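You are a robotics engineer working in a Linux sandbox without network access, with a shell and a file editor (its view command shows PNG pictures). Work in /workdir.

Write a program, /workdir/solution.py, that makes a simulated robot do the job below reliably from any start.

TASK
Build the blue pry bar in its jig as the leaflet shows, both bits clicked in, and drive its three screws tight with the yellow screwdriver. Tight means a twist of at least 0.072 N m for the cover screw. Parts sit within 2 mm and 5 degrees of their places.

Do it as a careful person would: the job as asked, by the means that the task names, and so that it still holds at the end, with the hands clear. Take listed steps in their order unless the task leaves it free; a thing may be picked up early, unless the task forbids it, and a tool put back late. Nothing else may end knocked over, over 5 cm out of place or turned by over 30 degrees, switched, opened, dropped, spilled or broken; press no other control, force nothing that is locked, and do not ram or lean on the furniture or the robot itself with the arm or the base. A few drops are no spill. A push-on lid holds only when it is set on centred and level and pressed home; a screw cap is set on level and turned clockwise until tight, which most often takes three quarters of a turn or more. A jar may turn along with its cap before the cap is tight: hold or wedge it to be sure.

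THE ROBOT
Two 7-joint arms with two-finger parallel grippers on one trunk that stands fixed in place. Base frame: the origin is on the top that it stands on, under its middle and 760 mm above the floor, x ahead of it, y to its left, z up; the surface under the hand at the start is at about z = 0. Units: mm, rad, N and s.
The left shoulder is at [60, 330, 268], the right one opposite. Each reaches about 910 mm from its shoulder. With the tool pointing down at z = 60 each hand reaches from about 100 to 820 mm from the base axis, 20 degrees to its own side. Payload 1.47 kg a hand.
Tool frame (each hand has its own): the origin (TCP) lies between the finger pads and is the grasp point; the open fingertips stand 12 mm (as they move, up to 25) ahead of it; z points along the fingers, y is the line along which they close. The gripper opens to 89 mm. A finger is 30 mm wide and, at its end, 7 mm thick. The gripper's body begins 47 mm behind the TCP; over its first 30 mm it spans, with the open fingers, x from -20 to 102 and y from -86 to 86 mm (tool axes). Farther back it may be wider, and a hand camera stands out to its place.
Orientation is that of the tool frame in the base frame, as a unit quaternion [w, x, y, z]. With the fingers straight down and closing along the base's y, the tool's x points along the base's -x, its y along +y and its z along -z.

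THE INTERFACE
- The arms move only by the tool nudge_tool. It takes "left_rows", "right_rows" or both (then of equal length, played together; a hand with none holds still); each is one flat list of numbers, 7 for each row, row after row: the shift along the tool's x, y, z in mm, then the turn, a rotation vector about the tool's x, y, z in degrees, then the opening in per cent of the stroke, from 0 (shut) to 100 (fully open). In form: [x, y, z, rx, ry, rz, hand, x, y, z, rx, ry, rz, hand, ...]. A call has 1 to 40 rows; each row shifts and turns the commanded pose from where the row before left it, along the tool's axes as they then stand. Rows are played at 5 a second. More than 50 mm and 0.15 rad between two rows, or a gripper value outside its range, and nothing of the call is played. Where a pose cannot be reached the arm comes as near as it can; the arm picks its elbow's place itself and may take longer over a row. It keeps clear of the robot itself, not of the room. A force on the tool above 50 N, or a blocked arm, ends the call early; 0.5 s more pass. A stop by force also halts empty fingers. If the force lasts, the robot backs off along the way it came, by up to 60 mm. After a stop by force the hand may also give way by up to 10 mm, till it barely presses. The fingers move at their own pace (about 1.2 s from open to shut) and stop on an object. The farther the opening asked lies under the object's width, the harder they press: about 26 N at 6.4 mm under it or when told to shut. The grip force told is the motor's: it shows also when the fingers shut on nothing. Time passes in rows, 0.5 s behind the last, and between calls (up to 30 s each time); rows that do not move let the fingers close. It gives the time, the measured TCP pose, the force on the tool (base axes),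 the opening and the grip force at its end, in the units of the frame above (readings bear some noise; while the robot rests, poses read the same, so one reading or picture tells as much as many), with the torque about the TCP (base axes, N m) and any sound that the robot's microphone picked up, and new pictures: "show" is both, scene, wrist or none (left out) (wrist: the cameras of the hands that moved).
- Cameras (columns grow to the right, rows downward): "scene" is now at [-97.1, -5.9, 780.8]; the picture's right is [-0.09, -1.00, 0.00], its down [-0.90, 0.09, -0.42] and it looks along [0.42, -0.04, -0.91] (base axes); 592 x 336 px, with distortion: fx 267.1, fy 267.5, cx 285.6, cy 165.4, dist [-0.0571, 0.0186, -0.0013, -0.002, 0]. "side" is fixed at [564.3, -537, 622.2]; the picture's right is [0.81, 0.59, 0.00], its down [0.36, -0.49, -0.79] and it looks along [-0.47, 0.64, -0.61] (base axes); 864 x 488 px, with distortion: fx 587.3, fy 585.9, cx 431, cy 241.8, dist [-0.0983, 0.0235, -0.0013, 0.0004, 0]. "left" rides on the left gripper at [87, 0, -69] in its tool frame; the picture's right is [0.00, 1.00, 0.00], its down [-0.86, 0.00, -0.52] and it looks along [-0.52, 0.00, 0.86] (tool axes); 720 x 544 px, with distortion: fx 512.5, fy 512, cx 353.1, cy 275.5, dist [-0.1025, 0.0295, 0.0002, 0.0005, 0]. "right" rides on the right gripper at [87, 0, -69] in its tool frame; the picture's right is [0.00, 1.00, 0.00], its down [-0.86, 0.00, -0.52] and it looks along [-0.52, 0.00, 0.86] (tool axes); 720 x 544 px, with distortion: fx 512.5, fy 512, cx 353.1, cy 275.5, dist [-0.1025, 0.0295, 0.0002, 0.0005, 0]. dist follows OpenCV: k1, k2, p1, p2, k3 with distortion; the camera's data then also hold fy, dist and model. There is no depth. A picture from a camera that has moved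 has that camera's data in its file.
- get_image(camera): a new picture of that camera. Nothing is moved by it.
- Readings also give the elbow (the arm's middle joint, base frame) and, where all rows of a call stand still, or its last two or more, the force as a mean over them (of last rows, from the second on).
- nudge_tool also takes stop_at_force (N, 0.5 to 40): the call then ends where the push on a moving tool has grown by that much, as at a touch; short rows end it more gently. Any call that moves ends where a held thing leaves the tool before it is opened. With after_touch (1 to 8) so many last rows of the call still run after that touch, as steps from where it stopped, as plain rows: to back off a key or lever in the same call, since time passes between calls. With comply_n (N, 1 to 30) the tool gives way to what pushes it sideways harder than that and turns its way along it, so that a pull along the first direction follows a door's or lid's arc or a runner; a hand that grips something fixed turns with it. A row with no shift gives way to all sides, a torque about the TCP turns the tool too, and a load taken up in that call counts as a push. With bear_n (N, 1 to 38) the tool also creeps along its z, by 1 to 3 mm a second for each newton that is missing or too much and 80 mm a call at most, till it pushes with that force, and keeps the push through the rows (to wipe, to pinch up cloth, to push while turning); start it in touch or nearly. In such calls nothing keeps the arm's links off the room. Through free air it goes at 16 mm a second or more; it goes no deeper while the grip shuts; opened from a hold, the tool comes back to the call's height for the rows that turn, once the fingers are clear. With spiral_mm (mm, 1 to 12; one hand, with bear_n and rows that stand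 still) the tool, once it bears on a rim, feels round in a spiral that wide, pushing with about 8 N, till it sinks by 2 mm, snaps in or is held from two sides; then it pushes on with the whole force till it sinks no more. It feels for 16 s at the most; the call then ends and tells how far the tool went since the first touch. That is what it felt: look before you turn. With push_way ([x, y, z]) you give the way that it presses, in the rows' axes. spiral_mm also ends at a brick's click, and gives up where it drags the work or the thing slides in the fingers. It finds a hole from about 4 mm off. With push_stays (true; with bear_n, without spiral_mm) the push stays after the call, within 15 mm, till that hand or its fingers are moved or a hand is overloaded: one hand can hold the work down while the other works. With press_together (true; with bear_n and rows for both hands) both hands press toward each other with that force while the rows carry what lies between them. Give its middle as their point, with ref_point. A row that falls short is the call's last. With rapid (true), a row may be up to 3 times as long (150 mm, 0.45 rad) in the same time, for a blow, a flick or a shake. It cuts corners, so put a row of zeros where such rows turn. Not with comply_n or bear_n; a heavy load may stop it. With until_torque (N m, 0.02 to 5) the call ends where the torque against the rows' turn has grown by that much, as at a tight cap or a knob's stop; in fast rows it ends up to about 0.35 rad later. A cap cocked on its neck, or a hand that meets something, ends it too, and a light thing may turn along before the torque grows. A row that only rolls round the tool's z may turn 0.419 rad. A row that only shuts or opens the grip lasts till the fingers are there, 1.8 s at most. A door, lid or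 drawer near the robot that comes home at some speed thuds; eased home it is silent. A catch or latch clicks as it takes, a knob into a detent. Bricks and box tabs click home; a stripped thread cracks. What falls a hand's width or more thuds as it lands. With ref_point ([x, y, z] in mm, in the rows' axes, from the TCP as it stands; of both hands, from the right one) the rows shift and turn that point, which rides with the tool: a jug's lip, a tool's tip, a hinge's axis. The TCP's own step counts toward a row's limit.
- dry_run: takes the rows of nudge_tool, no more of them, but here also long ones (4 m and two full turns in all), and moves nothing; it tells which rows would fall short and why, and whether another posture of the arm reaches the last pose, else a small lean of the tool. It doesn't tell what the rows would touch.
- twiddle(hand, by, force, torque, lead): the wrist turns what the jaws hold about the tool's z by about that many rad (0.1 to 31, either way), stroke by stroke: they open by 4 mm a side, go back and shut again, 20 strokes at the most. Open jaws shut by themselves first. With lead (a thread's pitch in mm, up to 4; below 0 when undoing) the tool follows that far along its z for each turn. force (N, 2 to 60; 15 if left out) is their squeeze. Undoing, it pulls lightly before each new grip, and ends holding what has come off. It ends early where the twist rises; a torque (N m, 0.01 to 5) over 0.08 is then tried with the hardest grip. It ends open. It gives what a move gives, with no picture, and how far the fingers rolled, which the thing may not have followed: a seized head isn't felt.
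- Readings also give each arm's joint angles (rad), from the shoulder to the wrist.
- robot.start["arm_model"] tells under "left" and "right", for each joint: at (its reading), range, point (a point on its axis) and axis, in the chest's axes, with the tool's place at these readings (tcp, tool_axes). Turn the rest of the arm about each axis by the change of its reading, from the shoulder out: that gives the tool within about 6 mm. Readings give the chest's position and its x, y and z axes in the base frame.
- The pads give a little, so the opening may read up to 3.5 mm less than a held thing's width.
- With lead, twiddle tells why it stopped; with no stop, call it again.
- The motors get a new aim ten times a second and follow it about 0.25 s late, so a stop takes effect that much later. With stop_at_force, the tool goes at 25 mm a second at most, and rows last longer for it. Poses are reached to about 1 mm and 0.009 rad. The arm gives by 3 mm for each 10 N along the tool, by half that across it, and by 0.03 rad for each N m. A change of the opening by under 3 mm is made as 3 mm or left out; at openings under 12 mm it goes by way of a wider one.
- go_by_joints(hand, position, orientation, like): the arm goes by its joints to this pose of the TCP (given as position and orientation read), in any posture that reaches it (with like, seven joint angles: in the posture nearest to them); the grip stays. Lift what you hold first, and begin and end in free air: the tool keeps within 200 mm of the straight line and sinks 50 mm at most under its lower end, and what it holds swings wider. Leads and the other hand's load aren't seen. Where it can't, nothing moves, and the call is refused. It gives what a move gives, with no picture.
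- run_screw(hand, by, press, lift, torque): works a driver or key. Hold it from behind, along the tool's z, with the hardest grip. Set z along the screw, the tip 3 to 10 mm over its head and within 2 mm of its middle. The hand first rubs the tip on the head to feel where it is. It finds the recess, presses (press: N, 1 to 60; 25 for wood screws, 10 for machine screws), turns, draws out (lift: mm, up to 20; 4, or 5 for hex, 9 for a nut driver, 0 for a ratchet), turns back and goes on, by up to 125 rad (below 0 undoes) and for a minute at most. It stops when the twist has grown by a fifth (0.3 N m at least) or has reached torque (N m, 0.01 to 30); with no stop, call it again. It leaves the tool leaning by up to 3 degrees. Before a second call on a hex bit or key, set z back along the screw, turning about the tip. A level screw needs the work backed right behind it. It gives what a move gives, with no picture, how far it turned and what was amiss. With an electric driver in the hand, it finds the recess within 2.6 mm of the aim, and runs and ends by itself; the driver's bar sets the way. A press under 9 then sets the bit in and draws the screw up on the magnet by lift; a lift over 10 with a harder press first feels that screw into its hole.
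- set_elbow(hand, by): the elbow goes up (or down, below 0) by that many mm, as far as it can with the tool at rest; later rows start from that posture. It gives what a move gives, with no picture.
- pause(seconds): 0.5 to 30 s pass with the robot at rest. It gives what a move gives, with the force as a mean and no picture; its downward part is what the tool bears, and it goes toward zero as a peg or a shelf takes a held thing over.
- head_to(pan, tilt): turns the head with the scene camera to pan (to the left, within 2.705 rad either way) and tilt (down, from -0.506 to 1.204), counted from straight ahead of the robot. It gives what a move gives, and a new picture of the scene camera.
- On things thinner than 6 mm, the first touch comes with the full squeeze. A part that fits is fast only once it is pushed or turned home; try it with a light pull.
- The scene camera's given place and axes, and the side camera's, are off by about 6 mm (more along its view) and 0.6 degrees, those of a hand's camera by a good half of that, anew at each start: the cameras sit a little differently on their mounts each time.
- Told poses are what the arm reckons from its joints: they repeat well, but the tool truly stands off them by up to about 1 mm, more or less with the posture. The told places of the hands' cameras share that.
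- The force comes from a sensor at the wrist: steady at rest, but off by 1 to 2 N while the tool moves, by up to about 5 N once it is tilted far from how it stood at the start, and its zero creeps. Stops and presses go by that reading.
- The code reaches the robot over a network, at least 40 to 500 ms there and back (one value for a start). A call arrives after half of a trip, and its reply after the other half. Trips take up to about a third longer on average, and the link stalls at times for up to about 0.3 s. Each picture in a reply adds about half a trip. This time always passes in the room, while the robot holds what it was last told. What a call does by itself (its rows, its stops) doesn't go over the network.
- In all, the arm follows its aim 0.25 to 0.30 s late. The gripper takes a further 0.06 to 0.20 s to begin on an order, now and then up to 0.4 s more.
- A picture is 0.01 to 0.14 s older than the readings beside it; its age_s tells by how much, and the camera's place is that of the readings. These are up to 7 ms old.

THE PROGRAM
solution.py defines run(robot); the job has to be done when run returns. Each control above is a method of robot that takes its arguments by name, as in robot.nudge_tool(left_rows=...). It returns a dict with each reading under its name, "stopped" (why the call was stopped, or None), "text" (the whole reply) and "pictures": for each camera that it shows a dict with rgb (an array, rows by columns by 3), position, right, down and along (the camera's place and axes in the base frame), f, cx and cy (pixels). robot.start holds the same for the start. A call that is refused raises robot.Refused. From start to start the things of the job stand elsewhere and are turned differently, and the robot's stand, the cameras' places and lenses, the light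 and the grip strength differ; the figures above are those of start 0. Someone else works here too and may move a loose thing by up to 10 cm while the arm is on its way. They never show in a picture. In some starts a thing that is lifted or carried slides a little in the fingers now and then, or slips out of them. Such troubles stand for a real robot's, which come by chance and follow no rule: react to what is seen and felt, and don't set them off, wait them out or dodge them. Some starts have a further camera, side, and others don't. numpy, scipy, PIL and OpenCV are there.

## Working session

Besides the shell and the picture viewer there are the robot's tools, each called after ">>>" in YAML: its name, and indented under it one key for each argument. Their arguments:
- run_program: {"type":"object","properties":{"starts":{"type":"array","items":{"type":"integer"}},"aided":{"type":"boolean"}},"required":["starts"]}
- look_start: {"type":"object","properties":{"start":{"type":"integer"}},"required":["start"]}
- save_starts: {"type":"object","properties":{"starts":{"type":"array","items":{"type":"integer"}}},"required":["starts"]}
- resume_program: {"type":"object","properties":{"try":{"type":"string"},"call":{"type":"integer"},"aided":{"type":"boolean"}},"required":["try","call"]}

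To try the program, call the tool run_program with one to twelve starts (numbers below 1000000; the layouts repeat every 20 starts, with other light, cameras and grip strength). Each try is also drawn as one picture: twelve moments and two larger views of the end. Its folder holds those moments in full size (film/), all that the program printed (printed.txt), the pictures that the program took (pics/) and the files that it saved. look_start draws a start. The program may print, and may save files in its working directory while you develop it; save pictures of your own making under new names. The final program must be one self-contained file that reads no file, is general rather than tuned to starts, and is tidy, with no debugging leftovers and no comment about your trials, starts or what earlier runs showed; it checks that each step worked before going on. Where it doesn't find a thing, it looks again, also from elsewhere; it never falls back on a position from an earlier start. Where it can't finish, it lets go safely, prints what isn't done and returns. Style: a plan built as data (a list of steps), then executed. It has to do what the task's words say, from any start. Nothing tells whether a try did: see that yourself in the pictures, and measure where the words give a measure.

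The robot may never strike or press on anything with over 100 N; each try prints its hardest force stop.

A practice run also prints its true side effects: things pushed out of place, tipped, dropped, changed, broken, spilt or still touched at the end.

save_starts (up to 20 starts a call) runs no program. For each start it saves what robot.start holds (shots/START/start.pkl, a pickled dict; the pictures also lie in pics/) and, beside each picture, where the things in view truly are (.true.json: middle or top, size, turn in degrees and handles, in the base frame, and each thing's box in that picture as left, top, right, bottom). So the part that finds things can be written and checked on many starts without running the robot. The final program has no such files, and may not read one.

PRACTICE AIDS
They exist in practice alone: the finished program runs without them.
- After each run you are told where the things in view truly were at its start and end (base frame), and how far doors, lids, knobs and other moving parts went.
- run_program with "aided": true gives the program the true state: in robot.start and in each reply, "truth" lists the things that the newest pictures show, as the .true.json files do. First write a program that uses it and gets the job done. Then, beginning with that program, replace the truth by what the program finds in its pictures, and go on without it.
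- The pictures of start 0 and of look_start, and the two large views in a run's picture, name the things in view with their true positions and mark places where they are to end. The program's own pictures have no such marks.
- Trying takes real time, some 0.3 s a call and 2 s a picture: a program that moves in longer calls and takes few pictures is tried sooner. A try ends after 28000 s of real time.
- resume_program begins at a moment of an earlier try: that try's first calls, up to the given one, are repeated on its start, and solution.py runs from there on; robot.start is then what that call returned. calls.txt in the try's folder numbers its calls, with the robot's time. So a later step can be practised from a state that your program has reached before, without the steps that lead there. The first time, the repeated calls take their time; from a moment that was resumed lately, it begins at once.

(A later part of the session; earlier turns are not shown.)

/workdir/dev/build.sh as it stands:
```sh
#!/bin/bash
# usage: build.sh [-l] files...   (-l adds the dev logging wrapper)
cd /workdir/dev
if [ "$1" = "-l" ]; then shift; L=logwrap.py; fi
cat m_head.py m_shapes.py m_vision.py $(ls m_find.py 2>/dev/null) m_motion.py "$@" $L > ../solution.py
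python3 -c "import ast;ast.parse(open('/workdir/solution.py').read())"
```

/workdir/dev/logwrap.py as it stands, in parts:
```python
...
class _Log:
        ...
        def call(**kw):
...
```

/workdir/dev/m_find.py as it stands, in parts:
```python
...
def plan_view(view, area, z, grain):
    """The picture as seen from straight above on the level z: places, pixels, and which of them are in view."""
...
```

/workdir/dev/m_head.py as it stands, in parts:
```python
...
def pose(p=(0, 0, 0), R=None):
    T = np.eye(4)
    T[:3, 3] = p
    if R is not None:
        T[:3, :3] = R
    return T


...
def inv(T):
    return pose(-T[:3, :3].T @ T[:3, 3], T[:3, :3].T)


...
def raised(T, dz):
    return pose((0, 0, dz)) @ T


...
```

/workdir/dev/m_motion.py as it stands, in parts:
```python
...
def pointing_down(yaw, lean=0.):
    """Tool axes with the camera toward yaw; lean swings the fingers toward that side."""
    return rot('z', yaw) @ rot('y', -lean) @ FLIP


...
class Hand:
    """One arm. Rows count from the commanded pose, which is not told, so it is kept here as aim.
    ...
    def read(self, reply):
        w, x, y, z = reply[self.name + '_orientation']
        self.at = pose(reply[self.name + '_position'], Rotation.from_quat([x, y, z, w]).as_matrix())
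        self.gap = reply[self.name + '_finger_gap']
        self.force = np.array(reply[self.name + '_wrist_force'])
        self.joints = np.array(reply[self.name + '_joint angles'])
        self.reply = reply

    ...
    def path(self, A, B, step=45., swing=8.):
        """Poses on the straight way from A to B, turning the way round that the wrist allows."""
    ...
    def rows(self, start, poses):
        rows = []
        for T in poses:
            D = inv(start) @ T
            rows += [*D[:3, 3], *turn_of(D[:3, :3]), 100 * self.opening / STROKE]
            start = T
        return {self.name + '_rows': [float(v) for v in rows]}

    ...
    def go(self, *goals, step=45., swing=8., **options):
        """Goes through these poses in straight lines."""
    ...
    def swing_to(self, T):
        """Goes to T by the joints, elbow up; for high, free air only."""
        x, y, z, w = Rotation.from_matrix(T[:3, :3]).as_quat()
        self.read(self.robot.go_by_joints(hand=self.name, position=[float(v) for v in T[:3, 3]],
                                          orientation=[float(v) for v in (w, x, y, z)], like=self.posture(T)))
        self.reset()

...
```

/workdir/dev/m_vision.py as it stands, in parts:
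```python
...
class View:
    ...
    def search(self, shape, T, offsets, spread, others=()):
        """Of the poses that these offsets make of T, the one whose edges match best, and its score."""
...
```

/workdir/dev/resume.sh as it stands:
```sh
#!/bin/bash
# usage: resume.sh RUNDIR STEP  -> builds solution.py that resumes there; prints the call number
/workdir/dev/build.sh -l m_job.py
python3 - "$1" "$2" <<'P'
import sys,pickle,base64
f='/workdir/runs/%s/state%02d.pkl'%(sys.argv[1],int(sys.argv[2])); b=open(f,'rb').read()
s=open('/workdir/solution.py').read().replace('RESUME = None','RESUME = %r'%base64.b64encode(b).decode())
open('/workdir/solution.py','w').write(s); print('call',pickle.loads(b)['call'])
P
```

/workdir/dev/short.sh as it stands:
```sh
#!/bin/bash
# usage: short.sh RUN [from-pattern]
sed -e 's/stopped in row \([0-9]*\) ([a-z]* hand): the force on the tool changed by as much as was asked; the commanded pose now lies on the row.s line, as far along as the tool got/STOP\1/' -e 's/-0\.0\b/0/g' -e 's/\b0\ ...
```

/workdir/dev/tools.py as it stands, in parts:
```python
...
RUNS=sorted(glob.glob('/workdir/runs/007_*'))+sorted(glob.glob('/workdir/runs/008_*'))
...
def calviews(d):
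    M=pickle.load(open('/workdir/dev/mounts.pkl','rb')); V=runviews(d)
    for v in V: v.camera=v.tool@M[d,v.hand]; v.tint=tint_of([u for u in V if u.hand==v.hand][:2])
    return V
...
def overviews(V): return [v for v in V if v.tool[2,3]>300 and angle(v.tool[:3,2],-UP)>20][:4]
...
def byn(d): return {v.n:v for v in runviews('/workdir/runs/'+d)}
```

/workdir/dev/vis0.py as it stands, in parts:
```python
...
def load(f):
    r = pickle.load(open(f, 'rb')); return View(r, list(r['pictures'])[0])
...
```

View /tmp/a.png

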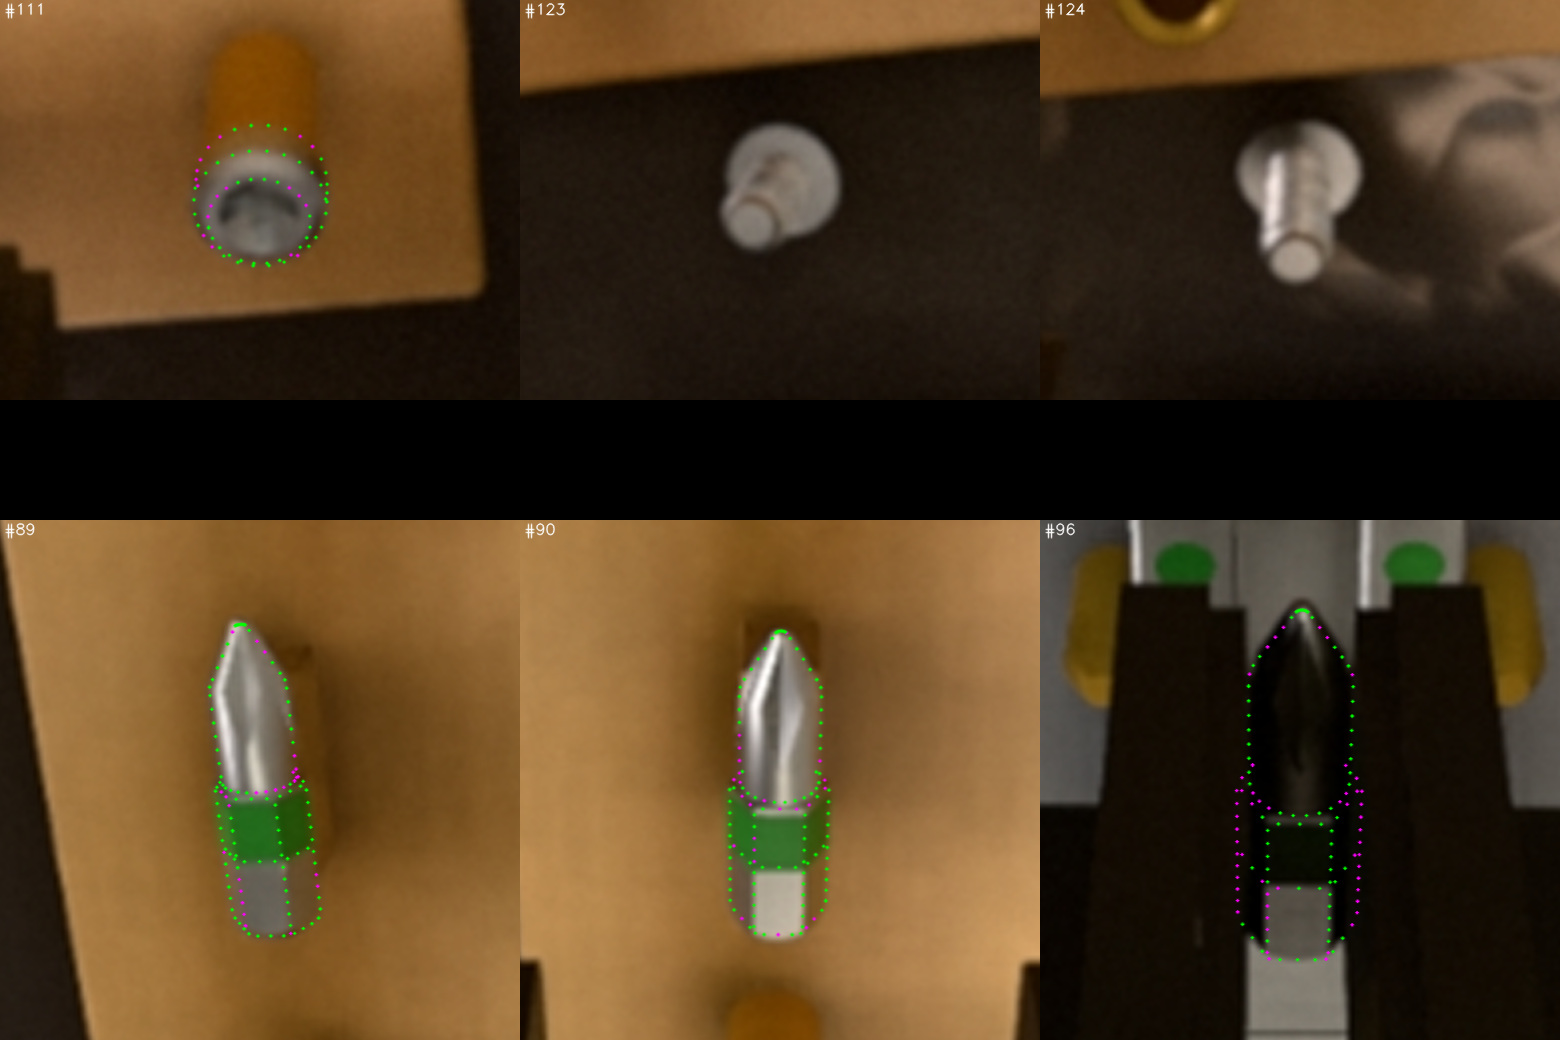

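```bash
cd /workdir; cat > dev/call.py <<'E'
import sys,re
t=open('/workdir/runs/%s/replies.txt'%sys.argv[1]).read(); side=sys.argv[2]
for n in sys.argv[3:]:
    b=re.search(r'^#%s .*?(?=^#\d|\Z)'%n,t,re.S|re.M).group(0).split('\n')
    other='left' if side=='right' else 'right'
    print(b[0][:150]); print('   ',' | '.join(l.replace(side+'_','') for l in b[1:] if l and not l.startswith((other,'chest','head pan','truth')) and 'orientation' not in l and 'elbow' not in l and 'joint ang' not in l and 'picture' not in l)[:1100])
E
python3 dev/call.py 017_start13 right 114 115 116 117 118
```

```text
#114 nudge_tool {'right_rows': '2 rows, last [0.0, 0.0, 0.0, 0.0, 0.0, 0.0, 0.0]'}
    time_s: 275.2 | position: [206.7, 8.8, 46.6] | wrist_force: [0.2, 0.0, 0.1] | mean force: [0.11, -0.14, 0.01] | wrist_torque: [0.0, 0.01, 0.01] | finger_gap: 8.8 | grip_force: 27.7 | right joints allow a turn about the tool's z of: [1.92, -4.189]
#115 nudge_tool {'right_rows': '4 rows, last [0.0, 0.0, 0.0, 0.0, 0.0, 0.0, 0.0]'}
    time_s: 276.7 | position: [206.5, 8.5, 61.8] | wrist_force: [0.1, -0.3, -0.1] | wrist_torque: [0.04, 0.02, 0.0] | finger_gap: 8.8 | grip_force: 28.1 | right joints allow a turn about the tool's z of: [1.745, -4.189]
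#116 nudge_tool {'right_rows': '15 rows, last [0.0, 0.0, 0.0, 0.0, 0.0, 0.0, 0.0]'}
    time_s: 278.2 | position: [213.6, -12.4, 84.9] | wrist_force: [-0.1, 0.1, -0.3] | wrist_torque: [-0.01, 0.0, 0.0] | finger_gap: 0.0 | grip_force: 22.1 | right joints allow a turn about the tool's z of: [1.396, -5.411] | stopped in row 5 (right hand): the held thing left the tool; the commanded pose is now the measured one
#117 nudge_tool {'right_rows': '2 rows, last [0.0, 0.0, 0.0, 0.0, 0.0, 0.0, 9.0]'}
    time_s: 279.5 | position: [213.8, -12.5, 84.9] | wrist_force: [0.0, -0.3, -0.2] | mean force: [-0.03, -0.2, -0.26] | wrist_torque: [0.04, 0.01, 0.01] | finger_gap: 8.0 | grip_force: 0.0 | right joints allow a turn about the tool's z of: [1.396, -5.411]
#118 nudge_tool {'right_rows': '5 rows, last [0.0, 0.0, 0.0, 0.0, 0.0, 0.0, 9.0]'}
    time_s: 281.2 | position: [213.2, -12.5, 115.5] | wrist_force: [0.0, -0.2, -0.5] | wrist_torque: [0.01, 0.0, 0.0] | finger_gap: 8.0 | grip_force: 0.1 | right joints allow a turn about the tool's z of: [1.396, -5.411]
```

```bash
cd /workdir
cat dev/x_reach.py; grep -m3 -A4 'dry_run' runs/010_start5/replies.txt | cut -c1-400
```

```text
def run(robot):
    import re
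    L, R = Hand(robot, 'left'), Hand(robot, 'right')
    for h in (L, R):
        h.go(raised(h.aim, max(0, 340 - h.aim[2, 3])))
    R.swing_to(pose((290, -730, 330), pointing_down(-60)))
    print(R.reply['right_elbow'])
    L.swing_to(pose((250, 0, 250), pointing_down(-70)))
    def limit(at, rs):
        first = L.path(L.aim, at(rs[0]), 200, 30)
        text = robot.dry_run(**L.rows(L.aim, first + [at(r) for r in rs]))['text']
        m = re.search(r'row (\d+)', text)
        if not m: return 'all'
        k = int(m.group(1)) - len(first) - 1
        return int(rs[k - 1]) if k > 0 else 'none'
    for x in (150, 170, 190, 220):
        for z in (25, 70):
            print('x', x, 'z', z, 'y limit by lean', [limit(lambda y: pose((x, y, z), pointing_down(-88, lean)), np.arange(-100, -340, -8)) for lean in (0, 15, 25, 35, 45)])
    for z in (45, 105, 210):
        for y in (-80, 0, 80):
            print('strip z', z, 'y', y, [limit(lambda x: pose((x, y, z), pointing_down(yaw)), np.arange(200, -30, -10)) for yaw in (-90, -180, -135, 0, 60)])
    print('own z28', [limit(lambda x: pose((x, 349, 28), pointing_down(90, lean)), np.arange(330, 150, -6)) for lean in (0, -15, 15)])
    L.go(pose((200, 0, 250), pointing_down(-90, 25)))
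    L.look(pose((90, 0, 250), pointing_down(-90, 25)))
#5 dry_run {'left_rows': '33 rows, last [-8.0, -0.0, 0.0, 0.0, 0.0, 0.0, 33.7]'}
left hand would fall short: row 21, 22, 23, 24, 25, 26, 27, 28, 29, 30, 31, 32, 33 (row 21: the arm would meet the other arm; short by 3.0 mm and 0.0 rad; no clear posture reaches the last pose from here)
#6 dry_run {'left_rows': '32 rows, last [-5.7, 5.7, 0.0, 0.0, 0.0, 0.0, 33.7]'}
left hand would fall short: row 20, 21, 22, 23, 24, 25, 26, 27, 28, 29, 30, 31, 32 (row 20: the arm would meet the other arm; short by 3.0 mm and 0.0 rad; no clear posture reaches the last pose from here)
#7 dry_run {'left_rows': '31 rows, last [0.0, 8.0, 0.0, 0.0, 0.0, 0.0, 33.7]'}
left hand would fall short: row 19, 20, 21, 22, 23, 24, 25, 26, 27, 28, 29, 30, 31 (row 19: the arm would meet the other arm; short by 3.0 mm and 0.0 rad; no clear posture reaches the last pose from here)
#8 dry_run {'left_rows': '31 rows, last [4.0, 6.9, 0.0, 0.0, 0.0, 0.0, 33.7]'}
left hand would fall short: row 20, 21, 22, 23, 24, 25, 26, 27, 28, 29, 30, 31 (row 20: the arm would meet the other arm; short by 10.0 mm and 0.0 rad; no clear posture reaches the last pose from here)
#9 dry_run {'left_rows': '31 rows, last [6.9, 4.0, 0.0, 0.0, 0.0, 0.0, 33.7]'}
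```

```bash
cd /workdir/dev; cat > x_reach2.py <<'E'


def run(robot):
    import re
    L, R = Hand(robot, 'left'), Hand(robot, 'right')
    for h in (L, R):
        h.go(raised(h.aim, max(0, 340 - h.aim[2, 3])))
    for A, B in ((L, R), (R, L)):
        s = A.side
        B.swing_to(pose((290, 730 * B.side, 330), pointing_down(60 * B.side)))
        for park in (60, 100):
            p = A.shoulder + (460 * np.cos(np.radians(park)), 460 * s * np.sin(np.radians(park)), 62)
            A.swing_to(pose(p, pointing_down(park * s)))
            B.swing_to(pose((250, 0, 250), pointing_down(70 * s)))
            B.opening = 22
            def limit(at, rs):
                first = B.path(B.aim, at(rs[0]), 200, 30)
                text = robot.dry_run(**B.rows(B.aim, first + [at(r) for r in rs]))['text']
                m = re.search(r'row (\d+)', text)
                if not m: return 'all'
                k = int(m.group(1)) - len(first) - 1
                return int(rs[k - 1]) if k > 0 else 'none'
            for a in (-5, -30, -55):
                d = np.array([np.cos(np.radians(a)), s * np.sin(np.radians(a)), 0])
                out = []
                for z, yaw, lean in ((42, 90, 0), (42, -90, 0), (105, 90, 0), (42, 90, 8), (42, 90, 15)):
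                    out.append(limit(lambda r: pose(A.shoulder * (1, 1, 0) + r * d + (0, 0, z), pointing_down(yaw * s, lean)), np.arange(200, 120, -3)))
                print(B.name, 'park', park, 'a', a, out)
            B.swing_to(pose((290, 100 * B.side, 330), pointing_down(0)))
        A.swing_to(pose((290, 730 * s, 330), pointing_down(60 * s)))
E
./build.sh -l m_job.py x_reach2.py
```

```text
(no output)
```

>>> run_program:
  starts: [0]

```text
start 0: the program ran to its end; ended at 71 s after 78 calls; force stops 0; side effects: none; picture: runs/018_start0/film.png
truly, at the start (base frame, mm): pry bar jig middle [195.0, -109.0, 15.0], turned -118.0 degrees; pry bar back plate middle [249.0, 180.0, 24.0], turned 92.0 degrees; pry bar core middle [290.0, 176.0, 19.0], turned -88.0 degrees; pry bar cover plate middle [332.0, 183.0, 17.0], turned -88.0 degrees; pocket clip middle [204.0, 247.0, 19.0], turned -88.0 degrees; red banded bit middle [206.0, 193.0, 19.0], turned -88.0 degrees; green banded bit middle [207.0, 162.0, 19.0], turned -88.0 degrees; cover screw middle [201.0, 29.0, 8.0], turned -154.0 degrees; cover screw middle [209.0, 101.0, 18.0], turned -88.0 degrees; cover screw middle [210.0, 73.0, 18.0], turned -88.0 degrees; pry bar leaflet middle [475.0, 0.0, 133.0], turned -90.0 degrees; steel parts dish middle [360.0, 405.0, 21.0], turned -90.0 degrees; cross screwdriver middle [321.0, -167.0, 15.0], turned -97.0 degrees; kitchen scale tare button middle [392.0, 570.0, 19.0], slid to -0.0 (shut 0.0, open 2.0); tip-end screw middle [491.0, 588.0, 25.0], turned -88.0 degrees; vernier calliper middle [219.0, 452.0, 3.0], turned -90.0 degrees
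truly, at the end (base frame, mm): pry bar jig middle [195.0, -109.0, 15.0], turned -118.0 degrees; pry bar back plate middle [249.0, 180.0, 24.0], turned 92.0 degrees; pry bar core middle [290.0, 176.0, 19.0], turned -88.0 degrees; pry bar cover plate middle [332.0, 183.0, 17.0], turned -88.0 degrees; pocket clip middle [204.0, 247.0, 19.0], turned -88.0 degrees; red banded bit middle [206.0, 193.0, 19.0], turned -88.0 degrees; green banded bit middle [207.0, 162.0, 19.0], turned -88.0 degrees; cover screw middle [201.0, 29.0, 8.0], turned -154.0 degrees; cover screw middle [209.0, 101.0, 18.0], turned -88.0 degrees; cover screw middle [210.0, 73.0, 18.0], turned -88.0 degrees; pry bar leaflet middle [475.0, 0.0, 133.0], turned -90.0 degrees; right slotted screw middle [284.0, -636.0, 17.0], turned -84.0 degrees; marker pen middle [340.0, -700.0, 9.0], turned 2.0 degrees; pencil middle [330.0, -735.0, 4.0], turned -4.0 degrees; left slotted screw middle [281.0, -612.0, 17.0], turned -84.0 degrees; parts board middle [269.0, 175.0, 11.0], turned -88.0 degrees
truly, parts that move: kitchen scale tare button slides from 0 (shut) to 2 (open) mm: -0 at the start, -0 to -0 on the way, -0 at the end
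right park 60 a -5 [170, 179, 173, 164, 158]
right park 60 a -30 [176, 176, 185, 155, 131]
right park 60 a -55 [164, 164, 164, 137, 131]
right park 100 a -5 [173, 176, 188, 158, 158]
right park 100 a -30 [140, 140, 158, 131, 131]
right park 100 a -55 [143, 'all', 134, 137, 131]
left park 60 a -5 [170, 179, 170, 164, 161]
left park 60 a -30 [176, 176, 185, 158, 131]
left park 60 a -55 [164, 164, 164, 140, 134]
left park 100 a -5 [173, 176, 188, 158, 155]
left park 100 a -30 [143, 140, 158, 131, 131]
left park 100 a -55 [143, 'all', 134, 137, 131]
```

```bash
cd /workdir/dev; sed -i 's/for A, B in ((L, R), (R, L)):/for A, B in ((R, L),):/; s/for park in (60, 100):/for park in (115, 130, 150):/; s/for a in (-5, -30, -55):/for a in (15, -5, -30, -55):/; s/((42, 90, 0), (42, -90, 0), (105, 90, 0), (42, 90, 8), (42, 90, 15))/((28, 90, 0), (42, -90, 0), (82, 90, 0), (105, 90, 0), (150, 90, 0), (42, 0, 0))/; s/B.opening = 22/B.opening = 88/' x_reach2.py; ./build.sh -l m_job.py x_reach2.py
cd ..; python3 - <<'E'
exec(open('/workdir/dev/tools.py').read())
L=pickle.load(open('/workdir/dev/layouts.pkl','rb'))
def find_leaflet(views):
    plans = [plan_view(view, (280, 450, -200, 30), 0, 2.) for view in views]
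    light = np.min([np.where(seen, rgb[...,2], 255) for _, rgb, seen in plans], 0)
    level = np.log(np.percentile(light, 40, axis=1) + 10)
    rise = [level[i:i + 4].max() - level[max(0,i - 8):i - 1].mean() for i in range(4, len(level) - 4)]
    i = 4+int(np.argmax(np.array(rise) > .75*max(rise)))
    return plans[0][0][i, 0, 0], max(rise)
for k in range(20):
    V=overviews(calviews(RUNS[k])); t=[t for t in L[k] if 'leaflet' in t['name']][0]
    print(k,t['centre'][0]-96,'%.0f %.2f'%find_leaflet(V[:2]),'%.0f %.2f'%find_leaflet(V[2:]),end=' | ')
E
```

```text
0 379.0 380 1.07 378 1.16 | 1 379.0 380 0.94 380 0.96 | 2 379.0 382 0.92 380 0.84 | 3 379.0 380 0.89 380 0.92 | 4 316.0 310 0.62 314 0.67 | 5 379.0 382 0.90 378 0.91 | 6 379.0 382 0.88 380 0.86 | 7 379.0 380 1.10 378 1.03 | 8 379.0 382 0.81 380 0.91 | 9 377.0 380 0.83 378 0.85 | 10 329.0 328 0.66 292 0.84 | 11 379.0 384 0.77 380 0.94 | 12 329.0 334 0.71 326 0.56 | 13 379.0 380 1.00 380 0.89 | 14 379.0 384 0.92 380 0.88 | 15 329.0 376 0.83 330 0.79 | 16 379.0 382 1.08 378 1.09 | 17 379.0 382 0.77 380 0.76 | 18 379.0 382 0.71 380 0.87 | 19 379.0 378 1.27 380 1.24 | 
```

>>> run_program:
  starts: [4]

```text
start 4: the program ran to its end; ended at 35 s after 85 calls; force stops 0; side effects: none; picture: runs/019_start4/film.png
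truly, at the start (base frame, mm): pry bar jig middle [185.0, -250.0, 15.0], turned -90.0 degrees; pry bar back plate middle [181.0, 39.0, 24.0], turned -88.0 degrees; pry bar core middle [224.0, 35.0, 19.0], turned -88.0 degrees; pry bar cover plate middle [265.0, 42.0, 17.0], turned -88.0 degrees; pocket clip middle [137.0, 106.0, 19.0], turned -88.0 degrees; red banded bit middle [139.0, 52.0, 19.0], turned -88.0 degrees; green banded bit middle [140.0, 21.0, 19.0], turned -88.0 degrees; cover screw middle [147.0, -109.0, 8.0], turned 80.0 degrees; cover screw middle [177.0, -118.0, 8.0], turned 8.0 degrees; cover screw middle [144.0, -68.0, 18.0], turned -88.0 degrees; pry bar leaflet middle [412.0, -169.0, 133.0], turned -91.0 degrees; wallet middle [610.0, 20.0, 9.0], turned -83.0 degrees; threadlocker cap middle [535.0, -480.0, 67.0], turned -80.0 degrees; cross screwdriver middle [280.0, -310.0, 15.0], turned -90.0 degrees; size eight star bit middle [422.0, -532.0, 23.0], turned 0.0 degrees; threadlocker stick middle [535.0, -480.0, 34.0], turned -80.0 degrees
truly, at the end (base frame, mm): pry bar jig middle [185.0, -250.0, 15.0], turned -90.0 degrees; pry bar back plate middle [181.0, 39.0, 24.0], turned -88.0 degrees; pry bar core middle [224.0, 35.0, 19.0], turned -88.0 degrees; pry bar cover plate middle [265.0, 42.0, 17.0], turned -88.0 degrees; pocket clip middle [137.0, 106.0, 19.0], turned -88.0 degrees; red banded bit middle [139.0, 52.0, 19.0], turned -88.0 degrees; green banded bit middle [140.0, 21.0, 19.0], turned -88.0 degrees; cover screw middle [147.0, -109.0, 8.0], turned 80.0 degrees; cover screw middle [177.0, -118.0, 8.0], turned 8.0 degrees; cover screw middle [144.0, -68.0, 18.0], turned -88.0 degrees; tin lid middle [420.0, -750.0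, 57.0], turned -90.0 degrees; right cross screw middle [229.0, -738.0, 18.0], turned -84.0 degrees; left slotted screw middle [231.0, -762.0, 17.0], turned -84.0 degrees; left cross screw middle [226.0, -714.0, 18.0], turned -84.0 degrees; right slotted screw middle [234.0, -786.0, 17.0], turned -84.0 degrees; screw test block middle [230.0, -750.0, 10.0], turned -84.0 degrees
truly, parts that move: surface cleaner bottle trigger turns from 0 (shut) to 20 (open) degrees: -0 at the start, -0 to -0 on the way, -0 at the end; calliper slide slides from 0 (shut) to 100 (open) mm: -0 at the start, -0 to -0 on the way, -0 at the end
left park 115 a 15 ['none', 'none', 'none', 'none', 'none', 'none']
left park 115 a -5 [167, 158, 167, 170, 173, 158]
left park 115 a -30 [137, 137, 140, 146, 158, 'all']
left park 115 a -55 [143, 'all', 143, 128, 155, 137]
left park 130 a 15 ['none', 'none', 'none', 'none', 'none', 'none']
left park 130 a -5 [167, 158, 161, 164, 170, 155]
left park 130 a -30 [137, 137, 137, 143, 158, 'all']
left park 130 a -55 [143, 'all', 143, 131, 152, 137]
left park 150 a 15 ['none', 'none', 'none', 'none', 'none', 'none']
left park 150 a -5 [167, 158, 158, 155, 149, 125]
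left park 150 a -30 [140, 137, 128, 128, 131, 'all']
left park 150 a -55 [143, 'all', 143, 137, 128, 137]
```

```bash
cd /workdir; python3 - <<'E'
exec(open('/workdir/dev/tools.py').read())
L=pickle.load(open('/workdir/dev/layouts.pkl','rb'))
def find_leaflet(views,pc,fr):
    plans = [plan_view(view, (270, 460, -190, 30), 0, 2.) for view in views]
    light = np.min([np.where(seen, rgb.mean(2), 255) for _, rgb, seen in plans], 0)
    level = np.log(np.percentile(light, pc, axis=1) + 10)
    rise = level[4:]-level[:-4]
    i = 3+int(np.argmax(np.array(rise) > fr*max(rise)))
    return plans[0][0][i, 0, 0], max(rise)
E={}
for k in range(20):
    V=overviews(calviews(RUNS[k])); t=[t for t in L[k] if 'leaflet' in t['name']][0]
    for pc in (10,20,30):
        for fr in (.5,.65):
            E.setdefault((pc,fr),[]).extend(int(find_leaflet(W,pc,fr)[0]-t['centre'][0]+96) for W in (V[:2],V[2:]))
for k,e in E.items(): print(k,e)
E
```

```text
(10, 0.5) [3, 1, 1, 5, 1, 1, -59, 1, -2, 2, 3, -1, 3, 3, 1, 1, 1, 1, 3, 1, 3, 1, 3, 1, 1, 1, 3, -1, -53, 1, -39, 1, 1, 1, 1, 1, 1, 1, 1, 3]
(10, 0.65) [5, 3, 3, 5, 3, 1, 1, 1, 2, 2, 3, 1, 3, 3, 3, 1, 3, 1, 3, 1, 3, 1, 5, 3, 1, 1, 3, 1, 5, 3, 3, 1, 3, 3, 1, 3, 3, 1, 3, 5]
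(20, 0.5) [3, 1, 1, 5, 1, 1, 1, 1, -2, 2, 3, -1, 3, 3, 1, 1, 1, 1, 3, 1, 3, -31, 3, 1, 1, 1, 3, 1, -53, 1, 1, 1, 1, 1, 1, 1, 1, 1, 1, 3]
(20, 0.65) [3, 3, 1, 5, 1, 1, 1, 1, 0, 2, 3, 1, 3, 5, 3, 3, 3, 1, 5, 3, 3, 3, 5, 3, 3, 1, 3, 1, -53, 3, 3, 3, 3, 3, 3, 3, 3, 1, 3, 5]
(30, 0.5) [1, 1, 1, 5, 1, 1, 1, 1, -2, 2, 3, -1, 3, 3, 1, 1, 1, 1, 3, 1, 3, -31, 3, 1, 1, 1, 1, 1, -51, 1, 1, 1, 1, 1, 1, 1, 1, 1, 1, 3]
(30, 0.65) [3, 3, 1, 5, 1, 3, 1, 1, 0, 2, 3, 1, 3, 5, 1, 1, 3, 1, 5, 3, 3, 3, 5, 3, 3, 3, 3, 1, 5, 3, 3, 5, 3, 3, 3, 3, 3, 1, 1, 5]
```

```bash
cd /workdir; dev/short.sh 017_start0 'step 0' 120 | head -48; python3 - <<'E'
exec(open('/workdir/dev/tools.py').read())
V=byn('017_start0')
for n,v in V.items():
    if v.tool[2,3]>300:
        M=[u for u in V.values() if u.hand==v.hand][-1]; v.camera=v.tool@inv(M.tool)@M.camera
        P,rgb,seen=plan_view(v,(330,460,-190,190),0,2.); out=[]
        for j in (10,90,180):
            l=np.log(rgb[:,j-8:j+8].mean(2).min(1)+10); r=l[4:]-l[:-4]; out.append(int(P[3+np.argmax(r>.65*r.max()),0,0]) if seen[25,j] else None)
        print(n,v.hand,out)
E
```

```text
#0 == step 0 find_jig cpu 0
#8 calibrated right 0.84 [-1.9 -2.2 2.2|0 -0.1 -0.1]
#8 jig 1.42 [196.2 -109.6 1.0|-0.5 -0.4 -118.3] 0.28 [233.2 -139.9 13.3|-0.1 0.3 -146.9]
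#8 == step 1 make_room cpu 3
#8 == step 2 ('back plate',) cpu 3
#8 back plate survey 1.35 [250.2 179.6 16.0|0.1 0.1 92.3] 0.77 [249.9 184.2 18.4|-0.1 -0.1 -87.7] 0.51 [250.0 167.9 28.2
#8   hand right -87.72 21.49
#9   first 0.84 [249.2 179.6 16.9|0 0.3 92.5] 0.45 [259.0 150.9 41.3|0.2 -0.1 92.4]
#10   second 0.88 [249.0 179.8 16.4|0.2 0.1 92.4]
#13   gripped 0.42 21.80 [0, -0.1, 0.6]
#16   held 0.75 [-0.3 -0.1 -0.1|0 0.1 -0.1] 21.80
#16   jig 0.70 [194.7 -109.0 0|0 -0.1 -118.3]
#17   hover off [-0.2 -0.1 -0.6|0.1 0.2 0.3]
#18   short 0.96 [0.1, -0.1, -0.4] STOP11 [0.1 0 -0.5|0.1 0.2 0.2]
#22   jig 0.63 [194.7 -109.2 -0.1|0.1 -0.1 -118.4]
#22   placed 0.86 [0.4 -0.4 -0.5|-0.1 -0.2 -0.2] [0.4 -0.4 -0.5|-0.1 -0.2 -0.2]
#22 == step 3 ('core',) cpu 9
#22 core survey 1.35 [290.9 188.8 17.3|0 -0.3 -88.1] 0.20 [406.4 171.4 33.8|0 0.1 9.8] 0.12 [421.5 3.0 30.0|0 0.2 32.0] 
#22   hand right 91.87 71.05
#23   first 0.91 [289.9 188.8 16.3|0 0 -88.0] 0.13 [273.6 185.8 13.1|0 -0.7 -87.8]
#24   second 0.89 [289.8 188.7 15.9|0.1 -0.2 -88.0]
#27   gripped 1.13 21.80 [0.2, 0.4, -0.3]
#29 TROUBLE the right hand stopped short: stopped in row 5 (right hand): the held thing left the tool; the commanded pos
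#35 jig 1.34 [195.8 -109.2 0.5|-0.5 -0.3 -118.3] 0.90 [195.8 -109.2 0.6|-0.5 -0.3 -118.2]
#35 core survey 1.34 [278.1 161.3 18.4|0 0 -94.6] 0.21 [412.5 -159.4 14.6|0 0 49.8] 0.20 [416.9 174.5 30.2|0 -0.1 17.0] 
#43 calibrated left 0.88 [-3.7 1.6 7.1|0 0 0]
#43   hand left -94.64 52.44
#44   first 0.96 [276.7 162.7 17.6|0 0.3 -94.5] 0.14 [209.4 193.0 11.1|0.1 0.1 92.4]
#45   second 0.89 [276.9 162.4 18.0|-0.2 0.1 -94.5]
#48   gripped 0.71 21.80 [0.1, -0.5, 0]
#51   held 0.40 [2.2 -0.2 -0.2|0 -0.3 0] 21.80
#51   jig 0.74 [195.8 -107.6 -0.4|0 0.1 -118.2]
#52   hover off [-0.3 -0.2 -0.1|0.2 0 0.1]
#53   short 12.32 [-0.1, 0, -1.6] STOP3 [-0.6 -0.2 -13.8|0.2 0 0.1]
#54   held 0.44 [-0.4 0.5 -0.5|0 -0.4 0.3] 21.80
#54   jig 0.71 [195.8 -107.6 -0.4|0 0.1 -118.1]
#55   hover off [-0.1 0.3 -0.5|0.1 0 0]
#56   short 10.97 [-0.1, -0.3, -1.9] STOP5 [-0.2 0 -12.5|0.1 -0.3 0]
#57   held 0.52 [-0.4 0 -0.4|0 0.2 -0.1] 21.80
#57   jig 0.74 [195.5 -107.4 -0.4|0 0.1 -118.2]
#58   hover off [-0.5 0.1 -0.4|-0.1 -0.1 -0.1]
#59   short 1.28 [0, -1.4, 1.0] None [-0.3 -0.6 -2.8|0.1 0.2 -0.1]
#63   jig 0.69 [195.6 -106.9 -0.1|-0.2 0.1 -118.1]
#63   placed 0.82 [-0.2 0.2 0.1|0.2 0.4 -0.2] [0.2 -0.2 0.1|0.2 0.4 -0.4]
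#63 == step 4 ('red bit',) cpu 24
#63 red bit survey 0.95 [205.8 196.4 33.8|0 0 -88.1] 0.54 [404.2 99.5 34.2|0 0.1 -110.3] 0.49 [407.1 100.2 34.0|0 0 -72.
#67   hand right 91.86 17.70
#68   first 0.73 [205.7 192.9 18.6|0 -0.1 -88.3] 0.30 [203.9 189.5 5.9|0 -0.1 112.5]
6 right [382, 346, None]
7 right [380, 382, 344]
8 right [380, 382, 382]
33 right [382, 346, None]
34 right [380, 382, 344]
35 right [380, 382, 380]
41 left [None, None, 382]
42 left [None, 388, 382]
43 left [394, 390, 434]
152 left [None, 386, 382]
153 left [392, 388, 382]
154 left [392, 388, None]
```

```bash
cd /workdir; python3 - <<'E'
import re
t=open('runs/017_start0/replies.txt').read()
for n in (28,29,35,36,37,38,39,40,41,42):
    b=re.search(r'^#%d .*?(?=^#\d|\Z)'%n,t,re.S|re.M).group(0).split('\n')
    print(b[0][:230]); print('    ',' | '.join(l for l in b[1:] if any(k in l for k in('time_s','t_position','joint angles','elbow','heard','stopped','went')))[:420])
E
```

```text
#28 nudge_tool {'right_rows': '4 rows, last [0.0, 0.0, 0.0, 0.0, 0.0, 0.0, 0.0]'}
     time_s: 83.9 | left_position: [289.9, 729.9, 329.7] | left_joint angles: [-0.958, -0.061, -0.087, 1.817, -0.005, 1.388, 0.002] | left_elbow: [75.9, 361.0, 563.9] | right_position: [290.7, 180.9, 54.8] | right_joint angles: [1.372, 0.536, -0.25, 1.855, 0.185, 0.77, -0.578] | right_elbow: [111.0, -142.9, 494.1]
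#29 nudge_tool {'right_rows': '14 rows, last [0.0, 0.0, 0.0, 0.0, 0.0, 0.0, 0.0]'}
     time_s: 85.7 | left_position: [289.9, 729.9, 329.7] | left_joint angles: [-0.958, -0.061, -0.087, 1.815, -0.005, 1.388, 0.002] | left_elbow: [75.9, 361.0, 563.9] | right_position: [262.2, 96.1, 82.8] | right_joint angles: [1.421, 0.232, -0.297, 2.224, 0.106, 0.693, -0.394] | right_elbow: [92.1, -217.2, 541.9] | stopped in row 5 (right hand): the held thing left the tool; the commanded pose is now the measured one
#35 nudge_tool {'right_rows': '5 rows, last [0.0, 0.0, 0.0, 0.0, 0.0, 0.0, 100.0]', 'show': 'wrist'}
     time_s: 100.4 | left_position: [289.9, 730.0, 329.7] | left_joint angles: [-0.958, -0.061, -0.087, 1.817, -0.005, 1.388, 0.002] | left_elbow: [75.9, 361.0, 563.9] | right_position: [289.8, 115.6, 319.7] | right_joint angles: [1.723, 0.497, -1.114, 1.386, 0.709, 1.871, -2.47] | right_elbow: [82.1, -163.9, 514.0]
#36 nudge_tool {'right_rows': '2 rows, last [0.0, 0.0, 0.0, 0.0, 0.0, 0.0, 100.0]'}
     time_s: 107.6 | left_position: [289.9, 730.0, 329.7] | left_joint angles: [-0.958, -0.061, -0.087, 1.817, -0.005, 1.388, 0.002] | left_elbow: [75.9, 361.0, 563.9] | right_position: [290.2, 115.1, 320.0] | right_joint angles: [1.723, 0.496, -1.115, 1.388, 0.709, 1.871, -2.468] | right_elbow: [82.0, -165.0, 515.1]
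#37 go_by_joints {'hand': 'right', 'position': [290.0, -730.0, 330.0], 'orientation': [0.0, 0.8660254037844386, -0.4999999999999999, 0.0], 'like': [-1.0489620469804861, -0.06097613093306481, 0.0, 1.816888957343957, 0.0, 1.38567982
     time_s: 111.8 | left_position: [290.0, 729.8, 329.7] | left_joint angles: [-0.958, -0.061, -0.087, 1.817, -0.005, 1.388, 0.002] | left_elbow: [75.9, 361.0, 563.9] | right_position: [289.6, -730.3, 329.8] | right_joint angles: [-0.991, -0.061, -0.056, 1.817, -0.005, 1.386, 0.002] | right_elbow: [76.0, -360.8, 564.0]
#38 nudge_tool {'left_rows': '2 rows, last [0.0, 0.0, 0.0, 0.0, 0.0, 0.0, 100.0]'}
     time_s: 113.1 | left_position: [290.0, 729.9, 329.7] | left_joint angles: [-0.958, -0.061, -0.087, 1.817, -0.005, 1.388, 0.002] | left_elbow: [75.9, 361.0, 563.9] | right_position: [289.7, -730.4, 329.9] | right_joint angles: [-0.99, -0.061, -0.056, 1.815, -0.007, 1.388, 0.0] | right_elbow: [76.8, -360.9, 564.2]
#39 go_by_joints {'hand': 'left', 'position': [290.0, 100.0, 330.0], 'orientation': [-0.21643961393810288, 5.97808890069884e-17, 0.9762960071199334, 1.3253104020899328e-17], 'like': [0.602508937670782, -0.24818747236258526, 0.0, 2
     time_s: 117.0 | left_position: [289.7, 100.0, 330.5] | left_joint angles: [0.918, -0.244, -0.283, 1.984, 0.197, 1.74, -2.492] | left_elbow: [57.9, 356.1, 565.1] | right_position: [289.7, -730.4, 329.9] | right_joint angles: [-0.99, -0.061, -0.056, 1.815, -0.007, 1.388, 0.0] | right_elbow: [76.8, -360.9, 564.2]
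#40 nudge_tool {'left_rows': '2 rows, last [0.0, 0.0, 0.0, 0.0, 0.0, 0.0, 100.0]'}
     time_s: 118.4 | left_position: [290.0, 100.3, 330.1] | left_joint angles: [0.916, -0.243, -0.283, 1.986, 0.199, 1.74, -2.492] | left_elbow: [57.9, 356.1, 565.1] | right_position: [289.7, -730.3, 329.9] | right_joint angles: [-0.99, -0.061, -0.056, 1.815, -0.007, 1.388, 0.0] | right_elbow: [76.8, -360.9, 564.2]
#41 nudge_tool {'left_rows': '4 rows, last [0.0, 0.0, 0.0, 0.0, 0.0, 0.0, 100.0]', 'show': 'wrist'}
     time_s: 120.1 | left_position: [259.7, 220.6, 320.0] | left_joint angles: [0.808, -0.553, -0.353, 2.238, 0.035, 1.808, -2.594] | left_elbow: [-4.9, 424.0, 543.0] | right_position: [290.1, -729.9, 329.7] | right_joint angles: [-0.988, -0.061, -0.056, 1.817, -0.007, 1.386, 0.0] | right_elbow: [77.0, -359.9, 563.8]
#42 nudge_tool {'left_rows': '6 rows, last [0.0, 0.0, 0.0, 0.0, 0.0, 0.0, 100.0]', 'show': 'wrist'}
     time_s: 122.6 | left_position: [259.6, 39.2, 320.0] | left_joint angles: [0.949, -0.192, -0.173, 1.977, 0.272, 1.663, -2.37] | left_elbow: [64.0, 339.0, 566.0] | right_position: [289.8, -730.2, 329.8] | right_joint angles: [-0.99, -0.061, -0.056, 1.817, -0.007, 1.386, 0.0] | right_elbow: [77.1, -360.8, 564.0]
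```

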